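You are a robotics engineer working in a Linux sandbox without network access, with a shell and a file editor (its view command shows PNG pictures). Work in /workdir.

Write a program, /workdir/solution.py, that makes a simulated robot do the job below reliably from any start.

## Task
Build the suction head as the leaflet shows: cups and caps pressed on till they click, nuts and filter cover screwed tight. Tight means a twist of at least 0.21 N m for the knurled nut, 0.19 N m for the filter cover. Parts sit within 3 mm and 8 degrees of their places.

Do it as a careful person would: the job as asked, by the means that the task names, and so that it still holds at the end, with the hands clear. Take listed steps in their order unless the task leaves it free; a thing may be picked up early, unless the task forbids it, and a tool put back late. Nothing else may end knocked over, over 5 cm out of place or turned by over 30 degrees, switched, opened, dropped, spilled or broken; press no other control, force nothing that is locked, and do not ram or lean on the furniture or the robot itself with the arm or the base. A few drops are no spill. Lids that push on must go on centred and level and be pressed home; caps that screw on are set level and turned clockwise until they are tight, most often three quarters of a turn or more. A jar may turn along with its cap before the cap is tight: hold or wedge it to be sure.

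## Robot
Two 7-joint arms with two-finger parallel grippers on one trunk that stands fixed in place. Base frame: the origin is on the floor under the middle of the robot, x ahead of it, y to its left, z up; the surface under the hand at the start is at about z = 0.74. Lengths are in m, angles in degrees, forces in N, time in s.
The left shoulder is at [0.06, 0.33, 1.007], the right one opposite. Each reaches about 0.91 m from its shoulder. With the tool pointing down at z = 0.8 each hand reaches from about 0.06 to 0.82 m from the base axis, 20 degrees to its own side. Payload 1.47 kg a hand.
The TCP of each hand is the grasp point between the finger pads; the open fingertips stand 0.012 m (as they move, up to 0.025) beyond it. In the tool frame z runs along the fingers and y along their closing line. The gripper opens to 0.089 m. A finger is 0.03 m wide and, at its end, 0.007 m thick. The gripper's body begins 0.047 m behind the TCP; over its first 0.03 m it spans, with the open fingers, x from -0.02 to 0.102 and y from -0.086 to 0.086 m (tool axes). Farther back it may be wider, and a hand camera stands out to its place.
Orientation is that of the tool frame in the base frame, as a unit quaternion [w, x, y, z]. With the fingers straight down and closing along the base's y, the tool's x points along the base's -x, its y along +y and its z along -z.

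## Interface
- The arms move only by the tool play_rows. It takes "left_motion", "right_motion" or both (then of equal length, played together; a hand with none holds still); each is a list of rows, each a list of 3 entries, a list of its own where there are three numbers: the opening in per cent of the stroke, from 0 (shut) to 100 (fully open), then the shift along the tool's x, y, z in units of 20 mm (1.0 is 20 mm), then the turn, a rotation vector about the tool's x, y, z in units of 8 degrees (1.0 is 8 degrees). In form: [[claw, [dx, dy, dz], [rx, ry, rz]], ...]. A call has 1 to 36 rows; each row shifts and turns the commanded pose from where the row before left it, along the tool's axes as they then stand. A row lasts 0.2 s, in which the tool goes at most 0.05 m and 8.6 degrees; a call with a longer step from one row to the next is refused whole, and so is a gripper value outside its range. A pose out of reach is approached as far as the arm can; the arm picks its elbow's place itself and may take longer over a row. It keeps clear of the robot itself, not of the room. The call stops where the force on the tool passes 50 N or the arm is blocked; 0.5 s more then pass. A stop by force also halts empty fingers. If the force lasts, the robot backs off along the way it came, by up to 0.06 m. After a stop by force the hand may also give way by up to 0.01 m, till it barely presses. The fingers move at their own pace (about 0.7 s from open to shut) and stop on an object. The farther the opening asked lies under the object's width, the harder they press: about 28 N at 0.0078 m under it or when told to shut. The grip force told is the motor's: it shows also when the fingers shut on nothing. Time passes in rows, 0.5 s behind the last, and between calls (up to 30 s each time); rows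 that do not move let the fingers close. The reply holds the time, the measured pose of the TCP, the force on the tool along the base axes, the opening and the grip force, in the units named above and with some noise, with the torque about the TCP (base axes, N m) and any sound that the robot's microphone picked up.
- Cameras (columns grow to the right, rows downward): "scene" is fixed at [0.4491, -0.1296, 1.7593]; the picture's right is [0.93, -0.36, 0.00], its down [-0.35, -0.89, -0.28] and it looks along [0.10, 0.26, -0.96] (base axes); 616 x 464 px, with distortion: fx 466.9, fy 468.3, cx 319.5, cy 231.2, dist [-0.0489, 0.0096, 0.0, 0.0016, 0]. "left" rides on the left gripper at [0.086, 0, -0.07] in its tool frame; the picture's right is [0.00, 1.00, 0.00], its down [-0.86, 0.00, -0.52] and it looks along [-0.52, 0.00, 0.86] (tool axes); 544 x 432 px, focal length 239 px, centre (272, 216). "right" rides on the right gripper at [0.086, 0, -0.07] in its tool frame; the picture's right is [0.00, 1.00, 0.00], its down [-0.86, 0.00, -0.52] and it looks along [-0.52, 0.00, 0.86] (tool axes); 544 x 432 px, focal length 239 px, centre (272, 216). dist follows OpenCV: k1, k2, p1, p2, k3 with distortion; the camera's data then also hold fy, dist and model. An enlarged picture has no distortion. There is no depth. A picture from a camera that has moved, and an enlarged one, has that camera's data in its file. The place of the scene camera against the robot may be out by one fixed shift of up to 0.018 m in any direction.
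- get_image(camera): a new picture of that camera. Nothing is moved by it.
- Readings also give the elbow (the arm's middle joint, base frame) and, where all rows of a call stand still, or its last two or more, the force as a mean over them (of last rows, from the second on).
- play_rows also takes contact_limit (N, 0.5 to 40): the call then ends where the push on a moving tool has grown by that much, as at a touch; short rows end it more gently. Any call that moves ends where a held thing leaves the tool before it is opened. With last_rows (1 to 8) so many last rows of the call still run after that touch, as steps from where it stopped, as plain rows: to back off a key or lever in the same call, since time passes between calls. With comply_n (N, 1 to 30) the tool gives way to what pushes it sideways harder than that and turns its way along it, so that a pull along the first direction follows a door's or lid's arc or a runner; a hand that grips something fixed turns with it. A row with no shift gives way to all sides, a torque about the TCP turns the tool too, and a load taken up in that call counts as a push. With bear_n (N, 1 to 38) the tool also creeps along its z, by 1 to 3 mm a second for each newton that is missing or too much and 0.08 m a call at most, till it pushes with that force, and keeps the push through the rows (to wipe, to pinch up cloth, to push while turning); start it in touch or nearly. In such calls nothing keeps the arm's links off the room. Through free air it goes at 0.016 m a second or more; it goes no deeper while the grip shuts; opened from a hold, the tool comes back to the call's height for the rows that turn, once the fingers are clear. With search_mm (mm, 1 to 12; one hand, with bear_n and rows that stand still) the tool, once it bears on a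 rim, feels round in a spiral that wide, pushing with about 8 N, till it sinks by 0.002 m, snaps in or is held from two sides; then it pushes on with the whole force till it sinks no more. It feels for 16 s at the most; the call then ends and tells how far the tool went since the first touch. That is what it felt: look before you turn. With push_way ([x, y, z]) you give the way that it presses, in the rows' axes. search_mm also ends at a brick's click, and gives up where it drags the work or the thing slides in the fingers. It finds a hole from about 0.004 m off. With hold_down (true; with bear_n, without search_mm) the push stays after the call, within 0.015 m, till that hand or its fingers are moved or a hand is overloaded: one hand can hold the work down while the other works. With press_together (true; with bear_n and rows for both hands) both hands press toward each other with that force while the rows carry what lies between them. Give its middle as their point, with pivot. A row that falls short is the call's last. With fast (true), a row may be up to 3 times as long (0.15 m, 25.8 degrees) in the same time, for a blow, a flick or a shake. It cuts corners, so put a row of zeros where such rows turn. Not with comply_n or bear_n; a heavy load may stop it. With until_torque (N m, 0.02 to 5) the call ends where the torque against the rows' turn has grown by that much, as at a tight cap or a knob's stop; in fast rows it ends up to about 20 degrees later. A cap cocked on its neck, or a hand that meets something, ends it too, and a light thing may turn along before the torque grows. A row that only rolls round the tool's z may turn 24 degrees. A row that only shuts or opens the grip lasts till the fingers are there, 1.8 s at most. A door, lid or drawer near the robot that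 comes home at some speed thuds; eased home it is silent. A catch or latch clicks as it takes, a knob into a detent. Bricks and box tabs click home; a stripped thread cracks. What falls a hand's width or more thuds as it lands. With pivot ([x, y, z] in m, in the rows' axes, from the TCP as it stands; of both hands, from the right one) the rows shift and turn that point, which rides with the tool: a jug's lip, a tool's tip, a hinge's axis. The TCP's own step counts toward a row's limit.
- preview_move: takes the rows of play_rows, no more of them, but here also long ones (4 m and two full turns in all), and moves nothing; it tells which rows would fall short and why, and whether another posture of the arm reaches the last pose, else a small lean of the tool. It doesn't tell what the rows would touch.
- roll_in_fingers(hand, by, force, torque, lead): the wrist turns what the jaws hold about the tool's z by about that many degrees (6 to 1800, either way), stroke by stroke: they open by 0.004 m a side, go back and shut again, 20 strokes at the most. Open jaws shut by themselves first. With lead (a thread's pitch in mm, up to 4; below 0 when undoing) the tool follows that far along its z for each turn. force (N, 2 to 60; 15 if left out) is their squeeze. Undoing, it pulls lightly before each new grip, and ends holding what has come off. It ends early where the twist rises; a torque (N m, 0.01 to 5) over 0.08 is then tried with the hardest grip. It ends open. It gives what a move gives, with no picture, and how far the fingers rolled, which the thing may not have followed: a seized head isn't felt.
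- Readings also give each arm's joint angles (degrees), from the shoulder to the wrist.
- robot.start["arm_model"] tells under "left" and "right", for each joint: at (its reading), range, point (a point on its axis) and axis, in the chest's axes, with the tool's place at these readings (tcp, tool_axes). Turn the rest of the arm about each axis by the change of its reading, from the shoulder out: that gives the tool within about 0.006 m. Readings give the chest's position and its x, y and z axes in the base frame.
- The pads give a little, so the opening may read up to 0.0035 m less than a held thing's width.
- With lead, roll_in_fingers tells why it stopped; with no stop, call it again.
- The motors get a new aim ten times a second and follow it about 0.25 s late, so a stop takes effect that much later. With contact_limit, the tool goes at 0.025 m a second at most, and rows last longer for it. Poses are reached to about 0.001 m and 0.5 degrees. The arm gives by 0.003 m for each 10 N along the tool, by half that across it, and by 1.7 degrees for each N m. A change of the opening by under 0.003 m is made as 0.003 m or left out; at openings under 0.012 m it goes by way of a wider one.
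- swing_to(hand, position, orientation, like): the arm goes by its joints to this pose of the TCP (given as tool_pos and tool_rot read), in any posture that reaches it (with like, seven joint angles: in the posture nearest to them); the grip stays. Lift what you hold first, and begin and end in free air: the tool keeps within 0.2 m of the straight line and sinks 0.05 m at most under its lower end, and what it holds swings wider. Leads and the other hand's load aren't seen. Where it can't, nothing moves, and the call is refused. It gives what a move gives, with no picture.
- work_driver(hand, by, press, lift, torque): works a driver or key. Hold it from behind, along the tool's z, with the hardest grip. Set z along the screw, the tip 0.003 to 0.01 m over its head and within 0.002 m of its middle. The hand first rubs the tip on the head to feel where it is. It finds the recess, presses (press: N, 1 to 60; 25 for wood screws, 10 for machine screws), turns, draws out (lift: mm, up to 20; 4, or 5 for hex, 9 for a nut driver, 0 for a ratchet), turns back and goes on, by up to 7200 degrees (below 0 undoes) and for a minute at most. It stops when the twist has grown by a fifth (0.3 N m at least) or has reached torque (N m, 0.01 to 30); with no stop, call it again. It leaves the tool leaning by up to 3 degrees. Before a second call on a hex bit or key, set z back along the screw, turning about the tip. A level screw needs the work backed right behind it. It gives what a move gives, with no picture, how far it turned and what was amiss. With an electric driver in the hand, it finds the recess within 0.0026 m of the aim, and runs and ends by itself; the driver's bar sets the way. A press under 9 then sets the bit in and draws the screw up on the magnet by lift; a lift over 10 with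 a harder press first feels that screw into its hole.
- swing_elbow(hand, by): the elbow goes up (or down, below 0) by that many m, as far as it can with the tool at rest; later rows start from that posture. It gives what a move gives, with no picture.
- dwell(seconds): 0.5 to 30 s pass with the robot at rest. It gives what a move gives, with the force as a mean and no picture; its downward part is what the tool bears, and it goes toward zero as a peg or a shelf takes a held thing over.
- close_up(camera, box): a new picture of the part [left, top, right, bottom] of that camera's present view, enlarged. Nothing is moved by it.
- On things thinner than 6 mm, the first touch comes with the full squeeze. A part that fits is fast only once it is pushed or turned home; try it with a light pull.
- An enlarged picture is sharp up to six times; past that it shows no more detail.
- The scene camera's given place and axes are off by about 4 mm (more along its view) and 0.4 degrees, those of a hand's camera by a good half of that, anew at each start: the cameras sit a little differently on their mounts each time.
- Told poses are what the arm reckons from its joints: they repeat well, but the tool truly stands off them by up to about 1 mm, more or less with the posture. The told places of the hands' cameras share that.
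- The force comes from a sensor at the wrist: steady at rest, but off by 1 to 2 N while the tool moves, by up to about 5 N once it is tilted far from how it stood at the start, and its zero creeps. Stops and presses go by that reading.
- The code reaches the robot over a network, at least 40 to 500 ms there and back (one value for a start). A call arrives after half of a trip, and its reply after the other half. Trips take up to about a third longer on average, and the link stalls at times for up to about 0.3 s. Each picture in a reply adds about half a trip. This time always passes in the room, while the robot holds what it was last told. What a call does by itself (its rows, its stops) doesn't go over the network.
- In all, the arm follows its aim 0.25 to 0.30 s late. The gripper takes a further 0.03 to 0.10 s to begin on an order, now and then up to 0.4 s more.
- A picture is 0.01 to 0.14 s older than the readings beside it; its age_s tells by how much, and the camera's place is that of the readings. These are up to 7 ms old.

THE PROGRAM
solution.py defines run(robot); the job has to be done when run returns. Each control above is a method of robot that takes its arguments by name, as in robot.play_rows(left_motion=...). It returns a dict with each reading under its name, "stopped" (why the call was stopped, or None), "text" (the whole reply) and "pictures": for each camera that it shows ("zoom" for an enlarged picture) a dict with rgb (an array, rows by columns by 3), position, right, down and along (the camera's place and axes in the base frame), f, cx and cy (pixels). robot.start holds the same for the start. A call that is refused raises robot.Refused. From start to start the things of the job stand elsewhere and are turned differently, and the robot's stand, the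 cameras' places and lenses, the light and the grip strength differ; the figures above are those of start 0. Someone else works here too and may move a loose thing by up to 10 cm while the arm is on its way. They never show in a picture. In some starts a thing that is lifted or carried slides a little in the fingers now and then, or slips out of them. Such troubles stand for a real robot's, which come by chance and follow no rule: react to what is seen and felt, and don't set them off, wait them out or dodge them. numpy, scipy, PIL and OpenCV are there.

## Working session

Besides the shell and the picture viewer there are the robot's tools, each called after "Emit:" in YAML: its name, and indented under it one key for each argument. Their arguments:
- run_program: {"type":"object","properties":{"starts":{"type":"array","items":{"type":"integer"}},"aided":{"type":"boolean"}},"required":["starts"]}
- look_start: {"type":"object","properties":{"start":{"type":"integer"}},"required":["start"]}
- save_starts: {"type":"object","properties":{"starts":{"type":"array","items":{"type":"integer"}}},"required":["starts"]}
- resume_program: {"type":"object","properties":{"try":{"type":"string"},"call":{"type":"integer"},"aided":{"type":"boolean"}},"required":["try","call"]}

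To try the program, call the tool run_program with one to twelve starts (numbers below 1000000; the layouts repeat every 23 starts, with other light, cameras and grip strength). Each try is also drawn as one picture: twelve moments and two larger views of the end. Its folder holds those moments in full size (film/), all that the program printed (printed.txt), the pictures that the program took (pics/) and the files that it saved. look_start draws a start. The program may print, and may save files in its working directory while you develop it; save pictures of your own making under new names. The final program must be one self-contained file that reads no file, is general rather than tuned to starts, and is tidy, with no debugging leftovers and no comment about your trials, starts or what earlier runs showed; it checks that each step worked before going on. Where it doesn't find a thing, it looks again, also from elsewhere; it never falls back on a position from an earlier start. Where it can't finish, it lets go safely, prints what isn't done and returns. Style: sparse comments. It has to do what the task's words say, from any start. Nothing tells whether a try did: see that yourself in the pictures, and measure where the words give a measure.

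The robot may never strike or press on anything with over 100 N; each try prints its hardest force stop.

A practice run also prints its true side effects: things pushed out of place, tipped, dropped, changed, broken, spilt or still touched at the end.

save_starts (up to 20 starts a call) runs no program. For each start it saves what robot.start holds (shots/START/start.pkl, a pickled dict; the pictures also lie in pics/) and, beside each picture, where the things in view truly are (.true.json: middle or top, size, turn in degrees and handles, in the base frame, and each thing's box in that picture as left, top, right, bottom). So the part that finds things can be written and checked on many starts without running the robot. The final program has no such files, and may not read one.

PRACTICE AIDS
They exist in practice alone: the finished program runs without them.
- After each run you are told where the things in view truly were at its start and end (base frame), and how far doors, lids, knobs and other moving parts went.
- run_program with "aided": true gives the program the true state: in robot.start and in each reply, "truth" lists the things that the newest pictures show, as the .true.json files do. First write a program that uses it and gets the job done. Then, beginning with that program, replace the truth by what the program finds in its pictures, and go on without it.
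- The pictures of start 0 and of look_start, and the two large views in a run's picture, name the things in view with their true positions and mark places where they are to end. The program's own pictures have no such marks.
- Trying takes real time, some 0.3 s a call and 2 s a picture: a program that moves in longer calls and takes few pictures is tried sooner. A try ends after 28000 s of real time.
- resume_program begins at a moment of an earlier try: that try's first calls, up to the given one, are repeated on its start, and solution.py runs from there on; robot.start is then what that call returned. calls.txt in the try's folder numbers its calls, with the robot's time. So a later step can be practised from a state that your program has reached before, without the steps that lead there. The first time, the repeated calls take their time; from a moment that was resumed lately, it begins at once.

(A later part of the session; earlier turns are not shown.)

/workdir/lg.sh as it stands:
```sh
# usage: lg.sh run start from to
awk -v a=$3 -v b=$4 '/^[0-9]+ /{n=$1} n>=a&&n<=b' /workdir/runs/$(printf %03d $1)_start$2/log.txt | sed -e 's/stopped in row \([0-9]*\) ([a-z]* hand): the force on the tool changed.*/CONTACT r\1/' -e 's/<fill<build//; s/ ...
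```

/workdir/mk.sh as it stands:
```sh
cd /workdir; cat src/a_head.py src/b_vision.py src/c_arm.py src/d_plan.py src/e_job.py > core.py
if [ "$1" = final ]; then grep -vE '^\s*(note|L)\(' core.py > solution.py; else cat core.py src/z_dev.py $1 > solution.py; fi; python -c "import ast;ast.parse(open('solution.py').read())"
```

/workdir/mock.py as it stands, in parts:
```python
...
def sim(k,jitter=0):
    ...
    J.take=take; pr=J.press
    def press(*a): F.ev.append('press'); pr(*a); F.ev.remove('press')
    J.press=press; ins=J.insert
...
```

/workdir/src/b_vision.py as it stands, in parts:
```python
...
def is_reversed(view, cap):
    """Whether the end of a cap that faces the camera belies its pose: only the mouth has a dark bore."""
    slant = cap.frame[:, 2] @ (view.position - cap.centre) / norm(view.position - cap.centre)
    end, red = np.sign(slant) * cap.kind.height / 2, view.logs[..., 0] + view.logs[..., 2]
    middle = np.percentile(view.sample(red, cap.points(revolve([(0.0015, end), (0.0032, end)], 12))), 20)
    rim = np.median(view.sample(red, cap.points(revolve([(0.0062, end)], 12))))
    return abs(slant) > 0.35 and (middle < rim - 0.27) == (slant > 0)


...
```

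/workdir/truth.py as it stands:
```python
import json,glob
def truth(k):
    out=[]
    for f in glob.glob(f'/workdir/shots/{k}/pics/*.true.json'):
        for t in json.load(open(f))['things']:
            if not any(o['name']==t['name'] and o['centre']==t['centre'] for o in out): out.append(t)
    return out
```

View /workdir/view/caps_dir3.png

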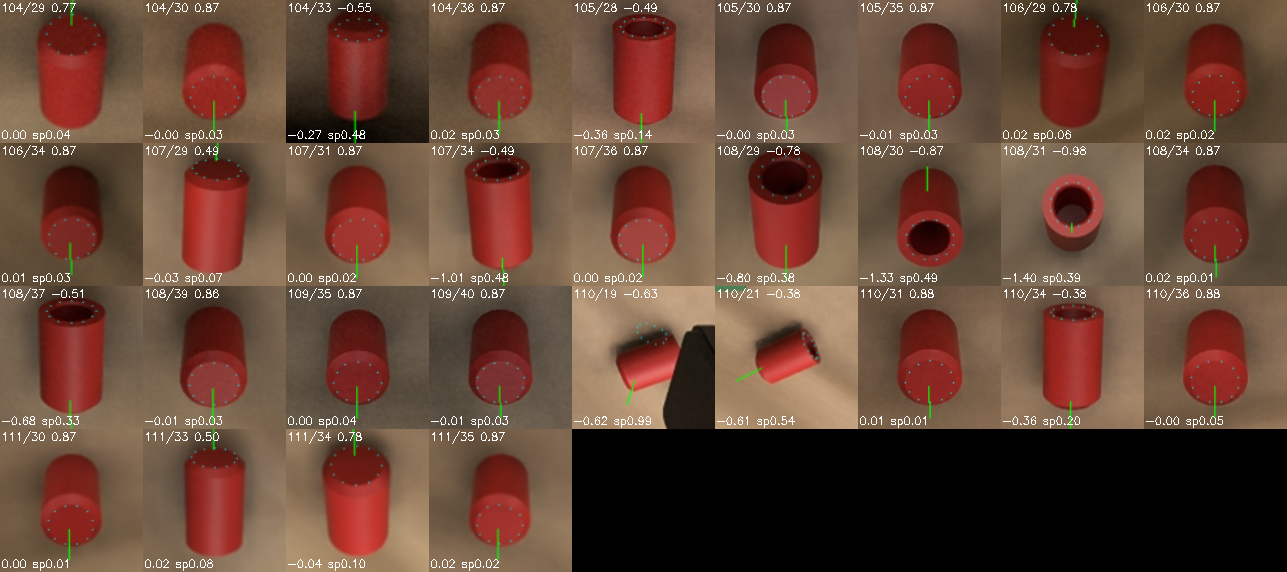

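```bash
cd /workdir && sed -i 's/rim - 0.27)/rim - 0.31)/' src/b_vision.py && sh mk.sh && sed -i "s/pr(\*a); F.ev.remove('press')/pr(*a); F.ev.remove('press'); return True/" mock.py && (python mock.py $(seq 0 11) > /tmp/m1 & python mock.py $(seq 12 22) > /tmp/m2; wait); cat /tmp/m1 /tmp/m2 | cut -c1-260
```

```text
0 cpu13 sim751 barL6* nutL0* nutL0* capL10 capL60 capL0* capL0 capL60 capL0* ringL0* ringL0* ringL6* ringL0* cupR18* cupR6* cupR6* cupR0* filterR0* coverR0*
1 cpu9 sim756 barL0* nutL0* nutL20 nutL0* capL53 capL0* capR-30 capL0* ringL0* ringL0* ringL6* ringL0* cupL0* cupR12* cupR6* cupR0* filterR0* coverR30 coverR0*
2 cpu8 sim719 barL0* nutL0* nutL0* capL60 capL0* capR0 capL53 capL0* ringL0* ringL0* ringL-6* ringL0* cupL6* cupL0* cupL0* cupR0* filterR0* coverR0*
3 cpu22 sim825 barR18* nutL0* nutL0 nutL0* capR0 capR60 capR0* capR0 capR60 capR0* ringL-12* ringL0* ringL-6* ringL-6* cupR0* cupR0* cupR0* cupR0* filterR0* coverR0*
4 cpu21 sim767 barR12* nutL0* nutL0* capR-30 capR0* capR-10 capL60 capL0* ringL0* ringL0* ringL0* ringL0 ringL0* cupL0* cupR0* cupR0* cupR0* filterR0* coverR0*
5 cpu16 sim786 barR12* nutL0* nutL0* capL-10 capL53 capL0* capR-10 capR-30 capR0* ringL0* ringL0* ringL0* ringL0* cupL0* cupR0* cupR0* cupR0* filterR0* coverL20 coverR0*
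6 cpu15 sim745 barL12* nutL0* nutL0* capL0 capL60 capL0* capL10 capL60 capL0* ringL12* ringL0* ringL0* ringL6* cupR6* cupL0* cupR0* cupR0* filterR0* coverR0*
7 cpu12 sim714 barL18* nutL0* nutL0* capR-30 capR0* capR0 capR-30 capR0* ringR6* ringR0* ringL6* ringL0* cupL0* cupL0* cupR0* cupR0* filterR0* coverR0*
8 cpu16 sim731 barL0* nutL0* nutL0* capL0 capL-30 capL0* capL0 capL60 capL0* ringL0* ringL0* ringL6* ringL0* cupL6* cupL0* cupR0* cupR0* filterR0* coverR0*
9 cpu17 sim770 barR-10 barL0* nutL0* nutL0* capL0 capL-30 capL0* capR10 capR-30 capR0* ringL18* ringL0* ringL6* ringL0* cupR0* cupR0* cupR0* cupR0* filterR0* coverR0*
10 cpu16 sim772 barL0* nutL0* nutL30 nutL0* capL0 capL53 capL0* capR10 capR-30 capR0* ringL6* ringL6* ringL0* ringL0* cupL0* cupL0* cupL0* cupR6* filterR0* coverR0*
11 cpu10 sim743 barL18* nutL0* nutL0* capR53 capL0* capR0 capR60 capR0* ringL0* ringL0* ringL6* ringL12* cupL0* cupR6* cupL0* cupR0* filterR0* coverR0*
12 cpu11 sim767 barR20 barL0* nutL0* nutL0* capR60 capL0* capR-30 capR0* ringL0* ringL-6* ringL0* ringL-30(6) ringL0* cupL6* cupL0* cupR0* cupR6* IK![ 0.789 -0.213  0.895] filterR18* coverR0*
13 cpu21 sim753 barL0* nutL0* nutR0* capR0 capL60 capL0* capL0 capL60 capL0* ringL0* ringL0* ringR0* ringR18* cupR0* cupR0* cupR0* cupR6* filterR-6* coverR0*
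14 cpu13 sim710 barR12* nutL0* nutL0* capL-30 capL0* capL60 capL0* ringL18* ringR18* ringR12* ringR0* cupL0* cupR0* cupR0* cupR0* filterR0* coverR0*
15 cpu18 sim759 barL12* nutL0* nutL0 nutL0* capL60 capL0* capL0 capL53 capL0* ringL0* ringR12* ringR0* ringL0* cupL0* cupR0* cupR0* cupL0* filterR0* coverR0*
16 cpu13 sim780 barL54(8) barL0* nutL0* nutL0* capR53 capR0* capL0 capL53 capL0* ringL0* ringL0* ringL12* ringL6* cupL0* cupR6* cupR0* cupR0* filterR0* coverL10 coverR0*
17 cpu19 sim835 barL0* nutL0* nutR10 nutR0* capL60 capR0* capR-10 capR53 capR0* ringL6* ringL0* ringL18* ringL38 ringR0* cupR0* cupR0* cupR0* cupR0* filterR-30 filterR0* coverR30 coverR0*
18 cpu8 sim713 barL0* nutL0* nutL0* capL60 capL0* capL10 capL60 capL0* ringL0* ringL0* ringL18* ringL6* cupL0* cupR0* cupR0* cupR0* filterR0* coverR0*
19 cpu11 sim723 barL18* nutL0* nutL0* capL53 capL0* capL0 capL-30 capL0* ringL-12* ringL0* ringL-12* ringL0* cupL0* cupR0* IK![ 0.765 -0.218  0.894] cupR0* cupR0* filterR0* coverR0*
20 cpu28 sim820 barL0* nutL10 nutL0* nutL20 nutL0* capL0 capL60 capL0* capL0(6) capR53 capL0* ringL-6* ringL0* ringL-6* ringL10(5) ringL0* cupL0* cupL0* cupL0* cupR0* filterR12* coverR0*
21 cpu11 sim747 barL38(4) barL0* nutL0* nutL0* capL-30 capL0* capL0 capL-30 capL0* ringL0* ringL0* ringL0* ringL0* cupL0* cupL0* cupR0* cupR0* filterR0* coverR0*
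22 cpu13 sim774 barL0* nutL0* nutL-10 nutL0* capL60 capL0* capR0(5) capL60 capL0* ringL0* ringL0* ringR12* ringL0* cupL0* cupR18* cupR0* cupR0* filterR0* coverR0*
```

Emit:
run_program:
  starts: [112,113,114,115,116,117,118,119,120,121,122,123]

```text
start 112: the program ran to its end; ended at 1212 s after 589 calls; force stops 0; side effects: none; picture: runs/019_start112/film.png
truly, at the start (base frame, m): spacer ring middle [0.709, 0.265, 0.746], turned -99.0 degrees; spacer ring middle [0.723, 0.022, 0.746], turned -66.0 degrees; spacer ring middle [0.57, 0.084, 0.746], turned 5.0 degrees; spacer ring middle [0.662, 0.339, 0.746], turned -78.0 degrees; stop bar middle [0.551, 0.229, 0.748], turned 165.0 degrees; air filter middle [0.813, -0.181, 0.757], turned 117.0 degrees; suction cup middle [0.576, 0.022, 0.757], turned 43.0 degrees; suction cup middle [0.49, -0.16, 0.757], turned 118.0 degrees; suction cup middle [0.504, 0.017, 0.757], turned 157.0 degrees; suction cup middle [0.452, -0.267, 0.757], turned 20.0 degrees; blanking cap middle [0.734, 0.107, 0.748], turned 134.0 degrees; knurled nut middle [0.787, 0.353, 0.748], turned -178.0 degrees; blanking cap middle [0.45, 0.085, 0.748], turned 2.0 degrees; knurled nut middle [0.791, 0.122, 0.748], turned 0.0 degrees; filter cover middle [0.521, -0.071, 0.766], turned 92.0 degrees
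truly, at the end (base frame, m): spacer ring middle [0.62, 0.135, 0.789], turned -100.0 degrees; spacer ring middle [0.62, 0.014, 0.789], turned -67.0 degrees; spacer ring middle [0.68, 0.135, 0.789], turned 6.0 degrees; spacer ring middle [0.68, 0.015, 0.789], turned -93.0 degrees; stop bar middle [0.65, 0.195, 0.786], turned 90.0 degrees; air filter middle [0.651, -0.065, 0.804], turned 118.0 degrees; suction cup middle [0.68, 0.135, 0.812], turned 35.0 degrees; suction cup middle [0.68, 0.015, 0.812], turned 108.0 degrees; suction cup middle [0.62, 0.135, 0.812], turned 153.0 degrees; suction cup middle [0.62, 0.015, 0.812], turned 20.0 degrees; blanking cap middle [0.62, 0.075, 0.797], turned -83.0 degrees; knurled nut middle [0.684, 0.195, 0.802], turned 156.0 degrees; blanking cap middle [0.68, 0.075, 0.797], turned -148.0 degrees; knurled nut middle [0.616, 0.195, 0.802], turned 3.0 degrees; filter cover middle [0.65, -0.065, 0.805], turned 98.0 degrees
[380] The suction cup has not found its seat; feeling for it.
[405] Setback: the suction cup has slid in the fingers.
[423] Setback: the suction cup has slid in the fingers.
[441] Setback: the suction cup has slid in the fingers.
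[487] The suction cup has not found its seat; feeling for it.
[589] The suction head is built.

start 113: the program ran to its end; ended at 1120 s after 512 calls; force stops 0; side effects: none; picture: runs/019_start113/film.png
truly, at the start (base frame, m): spacer ring middle [0.704, 0.202, 0.746], turned 13.0 degrees; spacer ring middle [0.412, 0.389, 0.746], turned 7.0 degrees; spacer ring middle [0.519, 0.087, 0.746], turned -26.0 degrees; spacer ring middle [0.715, 0.094, 0.746], turned -74.0 degrees; stop bar middle [0.797, 0.069, 0.748], turned -170.0 degrees; air filter middle [0.531, -0.148, 0.757], turned -4.0 degrees; suction cup middle [0.589, -0.303, 0.757], turned -165.0 degrees; suction cup middle [0.407, 0.073, 0.757], turned -123.0 degrees; suction cup middle [0.477, 0.027, 0.757], turned 151.0 degrees; suction cup middle [0.672, -0.209, 0.757], turned 25.0 degrees; blanking cap middle [0.354, -0.154, 0.748], turned 0.0 degrees; knurled nut middle [0.753, 0.498, 0.748], turned -142.0 degrees; blanking cap middle [0.701, 0.248, 0.748], turned 5.0 degrees; knurled nut middle [0.396, 0.151, 0.748], turned 75.0 degrees; filter cover middle [0.682, -0.102, 0.766], turned 27.0 degrees
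truly, at the end (base frame, m): spacer ring middle [0.63, 0.185, 0.789], turned 13.0 degrees; spacer ring middle [0.57, 0.065, 0.789], turned 8.0 degrees; spacer ring middle [0.57, 0.185, 0.789], turned -25.0 degrees; spacer ring middle [0.63, 0.065, 0.789], turned -73.0 degrees; stop bar middle [0.6, 0.245, 0.786], turned 90.0 degrees; air filter middle [0.601, -0.015, 0.804], turned -4.0 degrees; suction cup middle [0.63, 0.065, 0.812], turned -164.0 degrees; suction cup middle [0.57, 0.065, 0.812], turned -124.0 degrees; suction cup middle [0.63, 0.185, 0.812], turned 168.0 degrees; suction cup middle [0.57, 0.185, 0.812], turned 64.0 degrees; blanking cap middle [0.63, 0.125, 0.797], turned -178.0 degrees; knurled nut middle [0.566, 0.245, 0.802], turned -141.0 degrees; blanking cap middle [0.57, 0.125, 0.797], turned 146.0 degrees; knurled nut middle [0.634, 0.245, 0.802], turned 48.0 degrees; filter cover middle [0.6, -0.015, 0.805], turned 35.0 degrees
[176] The blanking cap has not found its seat; feeling for it.
[340] The suction cup has not found its seat; feeling for it.
[368] The suction cup has not found its seat; feeling for it.
[464] The filter cover is not where it was; looking again.
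[476] The filter cover is not where it was; looking again.
[512] The suction head is built.

start 114: the program ran to its end; ended at 682 s after 271 calls; force stops 0; side effects: none; picture: runs/019_start114/film.png
truly, at the start (base frame, m): spacer ring middle [0.531, 0.218, 0.746], turned 100.0 degrees; spacer ring middle [0.646, 0.317, 0.746], turned -177.0 degrees; spacer ring middle [0.768, -0.071, 0.746], turned 152.0 degrees; spacer ring middle [0.655, 0.216, 0.746], turned -172.0 degrees; stop bar middle [0.403, 0.076, 0.748], turned 9.0 degrees; air filter middle [0.683, -0.227, 0.757], turned 168.0 degrees; suction cup middle [0.66, -0.309, 0.757], turned -135.0 degrees; suction cup middle [0.373, -0.181, 0.757], turned -40.0 degrees; suction cup middle [0.813, -0.133, 0.757], turned 172.0 degrees; suction cup middle [0.493, 0.017, 0.757], turned 108.0 degrees; blanking cap middle [0.503, 0.155, 0.748], turned -131.0 degrees; knurled nut middle [0.527, -0.16, 0.748], turned 115.0 degrees; blanking cap middle [0.673, -0.058, 0.748], turned -146.0 degrees; knurled nut middle [0.773, 0.106, 0.748], turned -136.0 degrees; filter cover middle [0.733, -0.296, 0.766], turned 61.0 degrees
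truly, at the end (base frame, m): spacer ring middle [0.531, 0.218, 0.746], turned 100.0 degrees; spacer ring middle [0.646, 0.317, 0.746], turned -177.0 degrees; spacer ring middle [0.768, -0.071, 0.746], turned 152.0 degrees; spacer ring middle [0.655, 0.216, 0.746], turned -172.0 degrees; stop bar middle [0.601, 0.145, 0.786], turned 90.0 degrees; air filter middle [0.683, -0.227, 0.757], turned 168.0 degrees; suction cup middle [0.66, -0.309, 0.757], turned -135.0 degrees; suction cup middle [0.373, -0.181, 0.757], turned -40.0 degrees; suction cup middle [0.813, -0.133, 0.757], turned 172.0 degrees; suction cup middle [0.493, 0.017, 0.757], turned 108.0 degrees; blanking cap middle [0.63, 0.025, 0.797], turned 65.0 degrees; knurled nut middle [0.634, 0.145, 0.802], turned 74.0 degrees; blanking cap middle [0.659, -0.058, 0.748], turned 116.0 degrees; knurled nut middle [0.566, 0.145, 0.802], turned -164.0 degrees; filter cover middle [0.733, -0.296, 0.766], turned 61.0 degrees
[200] Setback: the blanking cap slipped out of the fingers.
[210] Setback: no blanking cap was found where it can be taken.
[220] Setback: no blanking cap was found where it can be taken.
[230] Setback: no blanking cap was found where it can be taken.
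[240] Setback: no blanking cap was found where it can be taken.
[250] Setback: no blanking cap was found where it can be taken.
[260] Setback: no blanking cap was found where it can be taken.
[270] Setback: no blanking cap was found where it can be taken.
[270] Stopping: the blanking cap could not be fitted.
[271] Not done: blanking cap, spacer ring, spacer ring, spacer ring, spacer ring, suction cup, suction cup, suction cup, suction cup, air filter, filter cover.

start 115: the program ran to its end; ended at 994 s after 490 calls; force stops 0; side effects: none; picture: runs/019_start115/film.png
truly, at the start (base frame, m): spacer ring middle [0.68, 0.375, 0.746], turned -156.0 degrees; spacer ring middle [0.522, 0.068, 0.746], turned 0.0 degrees; spacer ring middle [0.598, 0.348, 0.746], turned 52.0 degrees; spacer ring middle [0.454, 0.229, 0.746], turned -74.0 degrees; stop bar middle [0.772, 0.322, 0.748], turned -73.0 degrees; air filter middle [0.532, 0.014, 0.757], turned -126.0 degrees; suction cup middle [0.762, -0.192, 0.757], turned -7.0 degrees; suction cup middle [0.431, -0.212, 0.757], turned -97.0 degrees; suction cup middle [0.7, -0.253, 0.757], turned -95.0 degrees; suction cup middle [0.702, -0.158, 0.757], turned -28.0 degrees; blanking cap middle [0.752, 0.078, 0.748], turned 141.0 degrees; knurled nut middle [0.474, 0.305, 0.748], turned 139.0 degrees; blanking cap middle [0.748, 0.167, 0.748], turned 80.0 degrees; knurled nut middle [0.548, 0.381, 0.748], turned 133.0 degrees; filter cover middle [0.559, -0.188, 0.766], turned -22.0 degrees
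truly, at the end (base frame, m): spacer ring middle [0.62, 0.014, 0.789], turned -157.0 degrees; spacer ring middle [0.68, 0.135, 0.789], turned 1.0 degrees; spacer ring middle [0.68, 0.015, 0.789], turned 67.0 degrees; spacer ring middle [0.62, 0.135, 0.789], turned -74.0 degrees; stop bar middle [0.649, 0.195, 0.786], turned -90.0 degrees; air filter middle [0.651, -0.065, 0.804], turned -128.0 degrees; suction cup middle [0.62, 0.135, 0.812], turned -4.0 degrees; suction cup middle [0.62, 0.015, 0.812], turned -110.0 degrees; suction cup middle [0.68, 0.015, 0.812], turned -94.0 degrees; suction cup middle [0.68, 0.135, 0.812], turned 65.0 degrees; blanking cap middle [0.68, 0.075, 0.797], turned -63.0 degrees; knurled nut middle [0.616, 0.195, 0.802], turned 161.0 degrees; blanking cap middle [0.62, 0.075, 0.797], turned -81.0 degrees; knurled nut middle [0.684, 0.195, 0.802], turned 119.0 degrees; filter cover middle [0.65, -0.065, 0.805], turned -17.0 degrees
[180] The blanking cap has not found its seat; feeling for it.
[348] The suction cup has not found its seat; feeling for it.
[490] The suction head is built.

start 116: the program ran to its end; ended at 2200 s after 1240 calls; force stops 0; side effects: none; picture: runs/019_start116/film.png
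truly, at the start (base frame, m): spacer ring middle [0.63, 0.365, 0.746], turned 131.0 degrees; spacer ring middle [0.488, 0.156, 0.746], turned 149.0 degrees; spacer ring middle [0.733, 0.04, 0.746], turned 90.0 degrees; spacer ring middle [0.742, 0.217, 0.746], turned 96.0 degrees; stop bar middle [0.429, 0.069, 0.748], turned -164.0 degrees; air filter middle [0.731, -0.098, 0.757], turned 129.0 degrees; suction cup middle [0.556, 0.161, 0.757], turned -24.0 degrees; suction cup middle [0.759, -0.043, 0.757], turned 66.0 degrees; suction cup middle [0.499, -0.268, 0.757], turned -108.0 degrees; suction cup middle [0.652, -0.154, 0.757], turned -57.0 degrees; blanking cap middle [0.711, 0.293, 0.748], turned 86.0 degrees; knurled nut middle [0.642, 0.259, 0.748], turned -119.0 degrees; blanking cap middle [0.703, -0.28, 0.748], turned 167.0 degrees; knurled nut middle [0.819, 0.126, 0.748], turned -11.0 degrees; filter cover middle [0.849, -0.105, 0.766], turned 152.0 degrees
truly, at the end (base frame, m): spacer ring middle [0.621, 0.015, 0.789], turned 131.0 degrees; spacer ring middle [0.62, 0.135, 0.789], turned 150.0 degrees; spacer ring middle [0.68, 0.015, 0.789], turned 90.0 degrees; spacer ring middle [0.68, 0.135, 0.789], turned 96.0 degrees; stop bar middle [0.65, 0.195, 0.786], turned -90.0 degrees; air filter middle [0.651, -0.065, 0.804], turned 128.0 degrees; suction cup middle [0.68, 0.135, 0.812], turned -22.0 degrees; suction cup middle [0.62, 0.135, 0.812], turned 65.0 degrees; suction cup middle [0.62, 0.015, 0.812], turned -111.0 degrees; suction cup middle [0.68, 0.015, 0.812], turned 70.0 degrees; blanking cap middle [0.68, 0.075, 0.797], turned -92.0 degrees; knurled nut middle [0.684, 0.195, 0.802], turned -71.0 degrees; blanking cap middle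 [0.62, 0.075, 0.797], turned -70.0 degrees; knurled nut middle [0.616, 0.195, 0.802], turned -22.0 degrees; filter cover middle [0.55, -0.225, 0.766], turned -178.0 degrees
[54] The stop bar is not where it was; looking again.
[229] The blanking cap has not found its seat; feeling for it.
[338] The suction cup has not found its seat; feeling for it.
[397] The suction cup has not found its seat; feeling for it.
[469] The air filter has not found its seat; feeling for it.
[493] The filter cover is not where it was; looking again.
[514] The filter cover is not where it was; looking again.
[526] The filter cover is not where it was; looking again.
[583] Setback: no filter cover was found where it can be taken.
[590] The filter cover is not where it was; looking again.
[602] The filter cover is not where it was; looking again.
[614] The filter cover is not where it was; looking again.
[671] Setback: no filter cover was found where it can be taken.
[678] The filter cover is not where it was; looking again.
[690] The filter cover is not where it was; looking again.
[710] The filter cover is not where it was; looking again.
[767] Setback: no filter cover was found where it can be taken.
[774] The filter cover is not where it was; looking again.
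[794] The filter cover is not where it was; looking again.
[806] The filter cover is not where it was; looking again.
[863] Setback: no filter cover was found where it can be taken.
[870] The filter cover is not where it was; looking again.
[882] The filter cover is not where it was; looking again.
[894] The filter cover is not where it was; looking again.
[951] Setback: no filter cover was found where it can be taken.
[958] The filter cover is not where it was; looking again.
[970] The filter cover is not where it was; looking again.
[990] The filter cover is not where it was; looking again.
[1047] Setback: no filter cover was found where it can be taken.
[1054] The filter cover is not where it was; looking again.
[1074] The filter cover is not where it was; looking again.
[1086] The filter cover is not where it was; looking again.
[1150] Setback: no filter cover was found where it can be taken.
[1158] The filter cover is not where it was; looking again.
[1170] The filter cover is not where it was; looking again.
[1182] The filter cover is not where it was; looking again.
[1239] Setback: no filter cover was found where it can be taken.
[1239] Stopping: the filter cover could not be fitted.
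[1240] Not done: filter cover.

start 117: the program ran to its end; ended at 1159 s after 494 calls; force stops 0; side effects: none; picture: runs/019_start117/film.png
truly, at the start (base frame, m): spacer ring middle [0.566, 0.332, 0.746], turned 135.0 degrees; spacer ring middle [0.764, 0.331, 0.746], turned -178.0 degrees; spacer ring middle [0.634, 0.462, 0.746], turned -58.0 degrees; spacer ring middle [0.728, 0.128, 0.746], turned -33.0 degrees; stop bar middle [0.458, 0.241, 0.748], turned -27.0 degrees; air filter middle [0.437, -0.147, 0.757], turned 67.0 degrees; suction cup middle [0.645, -0.283, 0.757], turned 127.0 degrees; suction cup middle [0.567, -0.127, 0.757], turned -53.0 degrees; suction cup middle [0.665, -0.099, 0.757], turned 121.0 degrees; suction cup middle [0.444, -0.045, 0.757], turned 166.0 degrees; blanking cap middle [0.74, -0.071, 0.748], turned 100.0 degrees; knurled nut middle [0.486, 0.039, 0.748], turned -97.0 degrees; blanking cap middle [0.742, -0.176, 0.748], turned -7.0 degrees; knurled nut middle [0.536, 0.387, 0.748], turned -103.0 degrees; filter cover middle [0.637, -0.17, 0.766], turned 103.0 degrees
truly, at the end (base frame, m): spacer ring middle [0.57, 0.184, 0.789], turned 134.0 degrees; spacer ring middle [0.631, 0.065, 0.789], turned -178.0 degrees; spacer ring middle [0.57, 0.064, 0.789], turned -57.0 degrees; spacer ring middle [0.631, 0.185, 0.789], turned -33.0 degrees; stop bar middle [0.601, 0.245, 0.786], turned -90.0 degrees; air filter middle [0.6, -0.015, 0.804], turned 67.0 degrees; suction cup middle [0.57, 0.065, 0.812], turned 127.0 degrees; suction cup middle [0.63, 0.065, 0.812], turned -47.0 degrees; suction cup middle [0.63, 0.185, 0.812], turned 122.0 degrees; suction cup middle [0.57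, 0.185, 0.812], turned -166.0 degrees; blanking cap middle [0.63, 0.125, 0.797], turned -112.0 degrees; knurled nut middle [0.566, 0.245, 0.802], turned -95.0 degrees; blanking cap middle [0.57, 0.125, 0.797], turned -90.0 degrees; knurled nut middle [0.634, 0.245, 0.802], turned -130.0 degrees; filter cover middle [0.6, -0.015, 0.805], turned 112.0 degrees
[324] The suction cup has not found its seat; feeling for it.
[371] The suction cup has not found its seat; feeling for it.
[400] The suction cup has not found its seat; feeling for it.
[465] The filter cover is not where it was; looking again.
[494] The suction head is built.

start 118: the program ran to its end; ended at 706 s after 417 calls; force stops 0; side effects: none; picture: runs/019_start118/film.png
truly, at the start (base frame, m): spacer ring middle [0.591, 0.141, 0.746], turned 178.0 degrees; spacer ring middle [0.752, 0.182, 0.746], turned 25.0 degrees; spacer ring middle [0.696, 0.17, 0.746], turned -78.0 degrees; spacer ring middle [0.47, 0.078, 0.746], turned 160.0 degrees; stop bar middle [0.761, -0.05, 0.748], turned -13.0 degrees; air filter middle [0.688, -0.336, 0.757], turned 32.0 degrees; suction cup middle [0.697, -0.038, 0.757], turned -12.0 degrees; suction cup middle [0.548, -0.31, 0.757], turned 109.0 degrees; suction cup middle [0.524, -0.232, 0.757], turned 172.0 degrees; suction cup middle [0.453, -0.344, 0.757], turned -163.0 degrees; blanking cap middle [0.448, -0.142, 0.748], turned 93.0 degrees; knurled nut middle [0.675, 0.038, 0.748], turned -25.0 degrees; blanking cap middle [0.727, -0.208, 0.748], turned 155.0 degrees; knurled nut middle [0.381, 0.166, 0.748], turned 150.0 degrees; filter cover middle [0.506, -0.131, 0.766], turned 148.0 degrees
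truly, at the end (base frame, m): spacer ring middle [0.591, 0.141, 0.746], turned 178.0 degrees; spacer ring middle [0.752, 0.182, 0.746], turned 25.0 degrees; spacer ring middle [0.696, 0.17, 0.746], turned -78.0 degrees; spacer ring middle [0.47, 0.078, 0.746], turned 160.0 degrees; stop bar middle [0.551, 0.251, 0.748], turned -16.0 degrees; air filter middle [0.688, -0.336, 0.757], turned 32.0 degrees; suction cup middle [0.697, -0.038, 0.757], turned -12.0 degrees; suction cup middle [0.548, -0.31, 0.757], turned 109.0 degrees; suction cup middle [0.524, -0.232, 0.757], turned 172.0 degrees; suction cup middle [0.453, -0.344, 0.757], turned -163.0 degrees; blanking cap middle [0.448, -0.142, 0.748], turned 93.0 degrees; knurled nut middle [0.675, 0.038, 0.748], turned -25.0 degrees; blanking cap middle [0.727, -0.208, 0.748], turned 155.0 degrees; knurled nut middle [0.381, 0.166, 0.748], turned 150.0 degrees; filter cover middle [0.506, -0.131, 0.766], turned 148.0 degrees
[416] Stopping: the stop bar could not be fitted.
[417] Not done: stop bar, knurled nut, knurled nut, blanking cap, blanking cap, spacer ring, spacer ring, spacer ring, spacer ring, suction cup, suction cup, suction cup, suction cup, air filter, filter cover.

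start 119: the program ran to its end; ended at 1177 s after 546 calls; force stops 0; side effects: none; picture: runs/019_start119/film.png
truly, at the start (base frame, m): spacer ring middle [0.382, 0.075, 0.746], turned -145.0 degrees; spacer ring middle [0.65, 0.208, 0.746], turned -56.0 degrees; spacer ring middle [0.529, 0.051, 0.746], turned -172.0 degrees; spacer ring middle [0.457, 0.246, 0.746], turned 10.0 degrees; stop bar middle [0.727, -0.122, 0.748], turned 130.0 degrees; air filter middle [0.342, -0.165, 0.757], turned 132.0 degrees; suction cup middle [0.575, -0.202, 0.757], turned 166.0 degrees; suction cup middle [0.42, -0.047, 0.757], turned -137.0 degrees; suction cup middle [0.636, -0.418, 0.757], turned 96.0 degrees; suction cup middle [0.69, -0.281, 0.757], turned 76.0 degrees; blanking cap middle [0.524, -0.083, 0.748], turned 17.0 degrees; knurled nut middle [0.574, 0.307, 0.748], turned -123.0 degrees; blanking cap middle [0.833, -0.274, 0.748], turned 163.0 degrees; knurled nut middle [0.461, 0.078, 0.748], turned -106.0 degrees; filter cover middle [0.612, -0.277, 0.766], turned 91.0 degrees
truly, at the end (base frame, m): spacer ring middle [0.571, 0.085, 0.789], turned -144.0 degrees; spacer ring middle [0.631, 0.085, 0.789], turned -51.0 degrees; spacer ring middle [0.57, -0.035, 0.789], turned -172.0 degrees; spacer ring middle [0.63, -0.035, 0.789], turned 10.0 degrees; stop bar middle [0.601, 0.145, 0.786], turned 90.0 degrees; air filter middle [0.6, -0.115, 0.804], turned 132.0 degrees; suction cup middle [0.57, 0.085, 0.812], turned -134.0 degrees; suction cup middle [0.63, 0.085, 0.812], turned -141.0 degrees; suction cup middle [0.57, -0.035, 0.812], turned 97.0 degrees; suction cup middle [0.63, -0.035, 0.812], turned 73.0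 degrees; blanking cap middle [0.63, 0.025, 0.797], turned 68.0 degrees; knurled nut middle [0.634, 0.145, 0.802], turned -149.0 degrees; blanking cap middle [0.57, 0.025, 0.797], turned 21.0 degrees; knurled nut middle [0.566, 0.145, 0.802], turned -89.0 degrees; filter cover middle [0.6, -0.115, 0.805], turned 96.0 degrees
[181] The blanking cap has not found its seat; feeling for it.
[209] Setback: the blanking cap slipped out of the fingers.
[286] The blanking cap has not found its seat; feeling for it.
[546] The suction head is built.

start 120: the program ran to its end; ended at 1132 s after 577 calls; force stops 0; side effects: none; picture: runs/019_start120/film.png
truly, at the start (base frame, m): spacer ring middle [0.445, 0.02, 0.746], turned 61.0 degrees; spacer ring middle [0.622, 0.286, 0.746], turned -37.0 degrees; spacer ring middle [0.703, 0.091, 0.746], turned 33.0 degrees; spacer ring middle [0.732, 0.282, 0.746], turned 55.0 degrees; stop bar middle [0.718, -0.061, 0.748], turned 101.0 degrees; air filter middle [0.672, -0.207, 0.757], turned 81.0 degrees; suction cup middle [0.563, -0.249, 0.757], turned -15.0 degrees; suction cup middle [0.723, -0.261, 0.757], turned 27.0 degrees; suction cup middle [0.478, -0.108, 0.757], turned -4.0 degrees; suction cup middle [0.694, -0.375, 0.757], turned 4.0 degrees; blanking cap middle [0.69, -0.14, 0.748], turned 46.0 degrees; knurled nut middle [0.495, 0.096, 0.748], turned -63.0 degrees; blanking cap middle [0.709, 0.033, 0.748], turned -10.0 degrees; knurled nut middle [0.564, 0.189, 0.748], turned 34.0 degrees; filter cover middle [0.79, 0.02, 0.766], turned 74.0 degrees
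truly, at the end (base frame, m): spacer ring middle [0.57, 0.085, 0.789], turned 67.0 degrees; spacer ring middle [0.63, -0.035, 0.789], turned -36.0 degrees; spacer ring middle [0.57, -0.036, 0.789], turned 56.0 degrees; stop bar middle [0.601, 0.145, 0.786], turned 90.0 degrees; air filter middle [0.601, -0.115, 0.804], turned 81.0 degrees; suction cup middle [0.57, 0.085, 0.812], turned -14.0 degrees; suction cup middle [0.57, -0.035, 0.812], turned -20.0 degrees; suction cup middle [0.63, 0.085, 0.812], turned -1.0 degrees; suction cup middle [0.63, -0.035, 0.812], turned 0.0 degrees; blanking cap middle [0.63, 0.025, 0.797], turned -120.0 degrees; knurled nut middle [0.566, 0.145, 0.802], turned -74.0 degrees; blanking cap middle [0.57, 0.025, 0.797], turned -106.0 degrees; knurled nut middle [0.634, 0.145, 0.802], turned 98.0 degrees; filter cover middle [0.6, -0.115, 0.805], turned 108.0 degrees
[179] Setback: the blanking cap slipped out of the fingers.
[331] Setback: the spacer ring slipped out of the fingers.
[391] The spacer ring has not found its seat; feeling for it.
[412] The suction cup has not found its seat; feeling for it.
[469] The suction cup has not found its seat; feeling for it.
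[577] The suction head is built.

start 121: the program ran to its end; ended at 1279 s after 556 calls; force stops 0; side effects: none; picture: runs/019_start121/film.png
truly, at the start (base frame, m): spacer ring middle [0.765, 0.122, 0.746], turned -167.0 degrees; spacer ring middle [0.758, 0.327, 0.746], turned -3.0 degrees; spacer ring middle [0.781, 0.41, 0.746], turned -171.0 degrees; spacer ring middle [0.488, 0.129, 0.746], turned -53.0 degrees; stop bar middle [0.786, 0.212, 0.748], turned -129.0 degrees; air filter middle [0.716, -0.118, 0.757], turned 141.0 degrees; suction cup middle [0.754, -0.228, 0.757], turned 0.0 degrees; suction cup middle [0.488, -0.125, 0.757], turned 151.0 degrees; suction cup middle [0.654, -0.149, 0.757], turned 129.0 degrees; suction cup middle [0.586, -0.266, 0.757], turned -151.0 degrees; blanking cap middle [0.759, 0.067, 0.748], turned -175.0 degrees; knurled nut middle [0.546, 0.317, 0.748], turned -46.0 degrees; blanking cap middle [0.462, 0.017, 0.748], turned 2.0 degrees; knurled nut middle [0.434, 0.224, 0.748], turned 82.0 degrees; filter cover middle [0.373, -0.134, 0.766], turned 4.0 degrees
truly, at the end (base frame, m): spacer ring middle [0.63, 0.134, 0.789], turned 174.0 degrees; spacer ring middle [0.57, 0.015, 0.789], turned -167.0 degrees; spacer ring middle [0.57, 0.135, 0.789], turned -53.0 degrees; stop bar middle [0.6, 0.195, 0.786], turned -90.0 degrees; air filter middle [0.6, -0.065, 0.804], turned 142.0 degrees; suction cup middle [0.63, 0.015, 0.812], turned 0.0 degrees; suction cup middle [0.57, 0.135, 0.812], turned 149.0 degrees; suction cup middle [0.63, 0.135, 0.812], turned -149.0 degrees; suction cup middle [0.57, 0.015, 0.812], turned -144.0 degrees; blanking cap middle [0.57, 0.075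, 0.797], turned 116.0 degrees; knurled nut middle [0.634, 0.195, 0.802], turned -88.0 degrees; blanking cap middle [0.63, 0.075, 0.797], turned -107.0 degrees; knurled nut middle [0.566, 0.195, 0.802], turned 103.0 degrees; filter cover middle [0.6, -0.065, 0.805], turned 12.0 degrees
[337] Setback: the fingers did not close on the spacer ring.
[376] The suction cup has not found its seat; feeling for it.
[455] The suction cup has not found its seat; feeling for it.
[556] The suction head is built.

start 122: the program ran to its end; ended at 997 s after 477 calls; force stops 0; side effects: none; picture: runs/019_start122/film.png
truly, at the start (base frame, m): spacer ring middle [0.72, 0.141, 0.746], turned -26.0 degrees; spacer ring middle [0.487, 0.088, 0.746], turned 118.0 degrees; spacer ring middle [0.55, 0.234, 0.746], turned 4.0 degrees; spacer ring middle [0.712, -0.054, 0.746], turned 81.0 degrees; stop bar middle [0.76, -0.001, 0.748], turned -98.0 degrees; air filter middle [0.534, -0.277, 0.757], turned 105.0 degrees; suction cup middle [0.688, -0.44, 0.757], turned 68.0 degrees; suction cup middle [0.353, -0.328, 0.757], turned 26.0 degrees; suction cup middle [0.407, -0.125, 0.757], turned -38.0 degrees; suction cup middle [0.493, -0.161, 0.757], turned -178.0 degrees; blanking cap middle [0.667, -0.296, 0.748], turned 67.0 degrees; knurled nut middle [0.579, 0.374, 0.748], turned -21.0 degrees; blanking cap middle [0.484, -0.011, 0.748], turned -10.0 degrees; knurled nut middle [0.451, 0.278, 0.748], turned 152.0 degrees; filter cover middle [0.5, -0.396, 0.766], turned 96.0 degrees
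truly, at the end (base frame, m): spacer ring middle [0.63, -0.085, 0.789], turned -25.0 degrees; spacer ring middle [0.57, 0.035, 0.789], turned 105.0 degrees; spacer ring middle [0.57, -0.085, 0.789], turned 9.0 degrees; spacer ring middle [0.631, 0.035, 0.789], turned 36.0 degrees; stop bar middle [0.6, 0.095, 0.786], turned -90.0 degrees; air filter middle [0.601, -0.165, 0.804], turned 106.0 degrees; suction cup middle [0.63, -0.085, 0.812], turned 72.0 degrees; suction cup middle [0.57, -0.085, 0.812], turned 36.0 degrees; suction cup middle [0.57, 0.035, 0.812], turned -37.0 degrees; suction cup middle [0.63, 0.035, 0.812], turned -179.0 degrees; blanking cap middle [0.63, -0.025, 0.797], turned -112.0 degrees; knurled nut middle [0.566, 0.095, 0.802], turned -6.0 degrees; blanking cap middle [0.57, -0.025, 0.797], turned 127.0 degrees; knurled nut middle [0.634, 0.095, 0.802], turned 125.0 degrees; filter cover middle [0.6, -0.165, 0.805], turned 104.0 degrees
[349] The suction cup has not found its seat; feeling for it.
[380] The suction cup has not found its seat; feeling for it.
[477] The suction head is built.

start 123: the program ran to its end; ended at 1080 s after 487 calls; force stops 0; side effects: none; picture: runs/019_start123/film.png
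truly, at the start (base frame, m): spacer ring middle [0.675, 0.315, 0.746], turned 77.0 degrees; spacer ring middle [0.692, 0.383, 0.746], turned -54.0 degrees; spacer ring middle [0.592, 0.453, 0.746], turned -142.0 degrees; spacer ring middle [0.785, 0.344, 0.746], turned 103.0 degrees; stop bar middle [0.461, 0.376, 0.748], turned 53.0 degrees; air filter middle [0.721, -0.116, 0.757], turned -97.0 degrees; suction cup middle [0.741, 0.028, 0.757], turned -62.0 degrees; suction cup middle [0.739, -0.234, 0.757], turned 115.0 degrees; suction cup middle [0.471, 0.038, 0.757], turned -10.0 degrees; suction cup middle [0.465, -0.319, 0.757], turned 74.0 degrees; blanking cap middle [0.569, 0.288, 0.748], turned -128.0 degrees; knurled nut middle [0.741, 0.19, 0.748], turned -7.0 degrees; blanking cap middle [0.467, -0.219, 0.748], turned 37.0 degrees; knurled nut middle [0.365, 0.128, 0.748], turned 110.0 degrees; filter cover middle [0.568, -0.21, 0.766], turned -36.0 degrees
truly, at the end (base frame, m): spacer ring middle [0.631, 0.135, 0.789], turned 79.0 degrees; spacer ring middle [0.571, 0.135, 0.789], turned -55.0 degrees; spacer ring middle [0.57, 0.014, 0.789], turned -142.0 degrees; spacer ring middle [0.631, 0.014, 0.789], turned 103.0 degrees; stop bar middle [0.599, 0.194, 0.786], turned 90.0 degrees; air filter middle [0.601, -0.065, 0.804], turned -97.0 degrees; suction cup middle [0.63, 0.135, 0.812], turned -52.0 degrees; suction cup middle [0.63, 0.015, 0.812], turned 112.0 degrees; suction cup middle [0.57, 0.135, 0.812], turned -13.0 degrees; suction cup middle [0.57, 0.015, 0.812], turned 73.0 degrees; blanking cap middle [0.57, 0.075, 0.797], turned 69.0 degrees; knurled nut middle [0.634, 0.195, 0.802], turned -36.0 degrees; blanking cap middle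 [0.63, 0.075, 0.797], turned -90.0 degrees; knurled nut middle [0.566, 0.195, 0.802], turned 50.0 degrees; filter cover middle [0.6, -0.065, 0.805], turned -29.0 degrees
[235] The blanking cap has not found its seat; feeling for it.
[341] The suction cup has not found its seat; feeling for it.
[374] The suction cup has not found its seat; feeling for it.
[487] The suction head is built.
```

```bash
cd /workdir; echo == 118; sh lg.sh 19 118 38 110 210 | grep -E "plan|seen|##|REFUSED" | cut -c1-250 | head -24; echo == 114; sh lg.sh 19 114 186 212 210 | grep -v "look<.*F \[" | cut -c1-230
```

```text
== 118
 seen in 3 cap [ 0.4474 -0.1416 0.7485] up0.0 d0.7; ring [0.5902 0.1411 0.746 ] up1.0 d0.8; ring [0.4694 0.0776 0.746 ] up1.0 d0.8; nut [0.38 0.1667 0.7485] up1.0 d0.8; cover [ 0.5057 -0.1316 0.7665] up1.0 d2.1
 seen in 4 cup [ 0.696 -0.039 0.757] up1.0 d0.9; ring [0.6961 0.1702 0.746 ] up1.0 d0.9; ring [0.7509 0.1821 0.746 ] up1.0 d0.9; ring [0.5903 0.1408 0.746 ] up1.0 d0.9; bar [ 0.7605 -0.0515 0.748 ] up1.0 d1.2; 
 seen in 5 cup [ 0.5473 -0.3095 0.757 ] up1.0 d0.7; cup [ 0.4528 -0.3432 0.757 ] up1.0 d0.8; ring [0.4692 0.0785 0.746 ] up1.0 d0.8; cup [ 0.5231 -0.2316 0.757 ] up1.0 d0.8; cap [ 0.4474 -0.1411 0.7485] up0.0 d
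 seen in 6 cup [ 0.5223 -0.2329 0.757 ] up1.0 d0.7; ring [0.7499 0.1836 0.746 ] up1.0 d0.7; ring [0.6945 0.1715 0.746 ] up1.0 d0.8; cup [ 0.5469 -0.3108 0.757 ] up1.0 d0.8; cup [ 0.6958 -0.038 0.757 ] up1.0 d0.
 plan ('right', 'bar [ 0.7601 -0.0498 0.748 ] up1.0 d1.3', array([ 0.7593, -0.0532, 0.7706]), 'toolz', array([ 0.08, 0.33, -0.94]), 'cost 3.1') False 0.3s
 seen in 19 nut [0.6745 0.0373 0.7485] up1.0 d0.4; bar [ 0.761 -0.0508 0.748 ] up1.0 d0.4; cup [ 0.6965 -0.039 0.757 ] up1.0 d0.7 missing []
 plan ('right', 'bar [ 0.761 -0.0508 0.748 ] up1.0 d0.4', array([ 0.7603, -0.0542, 0.7706]), 'toolz', array([ 0.08, 0.33, -0.94]), 'cost 2.2') False 0.5s
 plan ('left', 'bar [0.5499 0.2508 0.7481] up1.0 d10.0', array([0.5499, 0.2508, 0.767 ]), 'toolz', array([ 0., 0., -1.]), 'cost 0.5') False 1.0s
 seen in 20 ring [0.5905 0.1403 0.746 ] up1.0 d0.4; bar [0.5494 0.2509 0.748 ] up1.0 d0.4; ring [0.4692 0.0785 0.746 ] up1.0 d0.8 missing []
 plan ('left', 'bar [0.5494 0.2509 0.748 ] up1.0 d0.4', array([0.5494, 0.2509, 0.767 ]), 'toolz', array([ 0., 0., -1.]), 'cost -0.5') False 1.1s
 plan ('left', 'bar [0.5502 0.2503 0.7482] up1.0 d10.0', array([0.5502, 0.2503, 0.767 ]), 'toolz', array([ 0., 0., -1.]), 'cost -0.5') False 0.9s
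 seen in 21 ring [0.5906 0.1397 0.746 ] up1.0 d0.4; bar [0.5503 0.2501 0.748 ] up1.0 d0.4; ring [0.4692 0.0785 0.746 ] up1.0 d0.8 missing []
 plan ('left', 'bar [0.5503 0.2501 0.748 ] up1.0 d0.4', array([0.5503, 0.2501, 0.767 ]), 'toolz', array([ 0., 0., -1.]), 'cost -0.5') False 1.0s
 plan ('left', 'bar [0.5501 0.2502 0.7482] up1.0 d10.0', array([0.5501, 0.2502, 0.767 ]), 'toolz', array([ 0., 0., -1.]), 'cost -0.5') False 1.0s
 seen in 22 ring [0.5907 0.1397 0.746 ] up1.0 d0.3; bar [0.5502 0.2503 0.748 ] up1.0 d0.4; ring [0.4692 0.0785 0.746 ] up1.0 d0.8 missing []
 plan ('left', 'bar [0.5502 0.2503 0.748 ] up1.0 d0.4', array([0.5502, 0.2503, 0.767 ]), 'toolz', array([ 0., 0., -1.]), 'cost -0.5') False 0.7s
== 114
186 t564 l move<push_home<press [0.6307 0.025 0.8186] F [-5.1, 3.0, 12.4] Tz -0.02 g 0.0163 26.3 ['heard: snap']
187 t565 l move<push_home<press [0.6304 0.0251 0.8181] F [0.0, 0.2, 0.3] Tz -0.01 g 0.0163 25.8 
188 t566 l grip<let_go<press [0.6304 0.0249 0.8177] F [-0.1, 0.3, -0.2] Tz 0.0 g 0.0274 0.1 
189 t567 l move<lift<let_go [0.6306 0.0245 0.8784] F [0.0, 0.3, -0.2] Tz 0.0 g 0.0274 0.0 
191 l look<is_on pic 34
 share blanking cap 1.00
## Fitted: blanking cap.
 plan ('right', 'cap [ 0.6722 -0.0576 0.7485] up0.0 d1.0', array([ 0.6821, -0.0564, 0.7668]), 'toolz', array([ 0., 0., -1.]), 'cost 6.6') False 0.9s
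192 t573 l swing<swing_over<travel<park [0.2997 0.6005 1.0202] F [0.4, -0.1, -0.3] Tz 0.0 g 0.0274 0.2 [-49, -23, 0, 130, 0, 72, -49] 
193 t576 r swing<swing_over<travel<approach [ 0.6824 -0.0583 0.8263] F [-1.0, -0.4, -0.1] Tz 0.01 g 0.0889 0.1 [23, 51, 0, 64, 0, 65, 17] 
195 r look<approach pic 35
 seen in 35 cap [ 0.6726 -0.058 0.7485] up0.0 d0.3 missing []
 plan ('right', 'cap [ 0.6726 -0.058 0.7485] up0.0 d0.3', array([ 0.6826, -0.0573, 0.7668]), 'toolz', array([ 0., 0., -1.]), 'cost 5.2') False 0.7s
196 t581 r move<go<take [ 0.6824 -0.0576 0.7918] F [-0.9, -0.8, 0.4] Tz 0.01 g 0.0369 0.1 
197 t582 r grip<take [ 0.6824 -0.0578 0.7918] F [-0.8, -0.7, 0.5] Tz 0.02 g 0.0369 0.1 
198 t584 r move<feel<take [ 0.6828 -0.0574 0.7664] F [-0.8, -0.5, 0.2] Tz 0.02 g 0.0369 0.0 
199 t586 r grip<take [ 0.6828 -0.0574 0.7664] F [-1.0, -0.5, 0.3] Tz 0.02 g 0.0163 25.5 
200 t587 r move<lift<take [ 0.6829 -0.0575 0.821 ] F [-1.0, -0.7, -0.4] Tz 0.02 g 0.0 20.9 ['stopped in row 3 (right hand): the held thing left the tool; the commanded pose is now the measured one']
## Setback: the blanking cap slipped out of the fingers.
201 t588 r grip<recover [ 0.6829 -0.0571 0.8209] F [-1.1, -0.4, 0.0] Tz 0.02 g 0.0889 0.1 
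202 t590 r move<lift<recover [ 0.6828 -0.0577 0.9209] F [-1.0, -0.5, 0.5] Tz 0.02 g 0.0889 0.1 
204 r look<recover pic 36
 seen in 36 ring [ 0.7673 -0.0714 0.746 ] up1.0 d0.4; cup [ 0.6599 -0.3093 0.757 ] up1.0 d0.6; filter [ 0.6828 -0.2271 0.757 ] up1.0 d0.7; cup [0.491 0.0176 0.757 ] up1.0 d0.8; cup [ 0.815 -0.1331 0.757 ] up1.0
 plan None False 0.9s
205 t595 r swing<swing_over<travel<overview [ 0.42 -0.3204 1.02 ] F [-0.8, -0.7, 0.5] Tz 0.05 g 0.0889 0.1 [2, -34, 0, 143, 0, 57, 2] 
207 r look<overview<search<approach pic 37
208 t598 r swing<swing_over<travel<overview [ 0.6403 -0.3206 1.0202] F [-1.0, -0.3, 0.6] Tz 0.02 g 0.0889 0.0 [1, 0, 0, 120, -1, 29, 2] 
210 r look<overview<search<approach pic 38
 seen in 37 cup [0.4927 0.0197 0.757 ] up1.0 d0.7; cup [ 0.3728 -0.1797 0.757 ] up1.0 d0.8 missing []
 seen in 38 cup [ 0.6599 -0.3085 0.757 ] up1.0 d0.7; ring [ 0.7673 -0.0714 0.746 ] up1.0 d0.4; cup [ 0.8137 -0.1312 0.757 ] up1.0 d0.8; filter [ 0.6829 -0.2255 0.757 ] up1.0 d0.9; cover [ 0.7332 -0.2946 0.7665]
## Setback: no blanking cap was found where it can be taken.
211 t602 r grip<recover [ 0.6402 -0.3203 1.0199] F [-1.1, -0.4, 0.8] Tz 0.03 g 0.0889 0.1 
212 t603 r move<lift<recover [ 0.6403 -0.3203 1.025 ] F [-1.4, -0.7, 0.6] Tz 0.05 g 0.0889 0.1 
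```

```bash
cd /workdir && for s in 113 116 117; do echo == $s; grep -B4 "filter cover is not where" runs/019_start$s/log.txt | grep -E "plan|pic|seen" | cut -c1-200 | head -9; done
```

```text
== 113
464 r look<approach<fill<build pic 66
  seen in 66  missing ['filter cover']
476 r look<approach<fill<build pic 70
  seen in 70  missing ['filter cover']
== 116
493 r look<approach<fill<build pic 68
  seen in 68  missing ['filter cover']
514 r look<approach<fill<build pic 74
  seen in 74  missing ['filter cover']
526 r look<approach<fill<build pic 78
  seen in 78  missing ['filter cover']
590 r look<approach<fill<build pic 97
  seen in 97  missing ['filter cover']
602 r look<approach<fill<build pic 101
== 117
465 r look<approach<fill<build pic 65
  seen in 65  missing ['filter cover']
```

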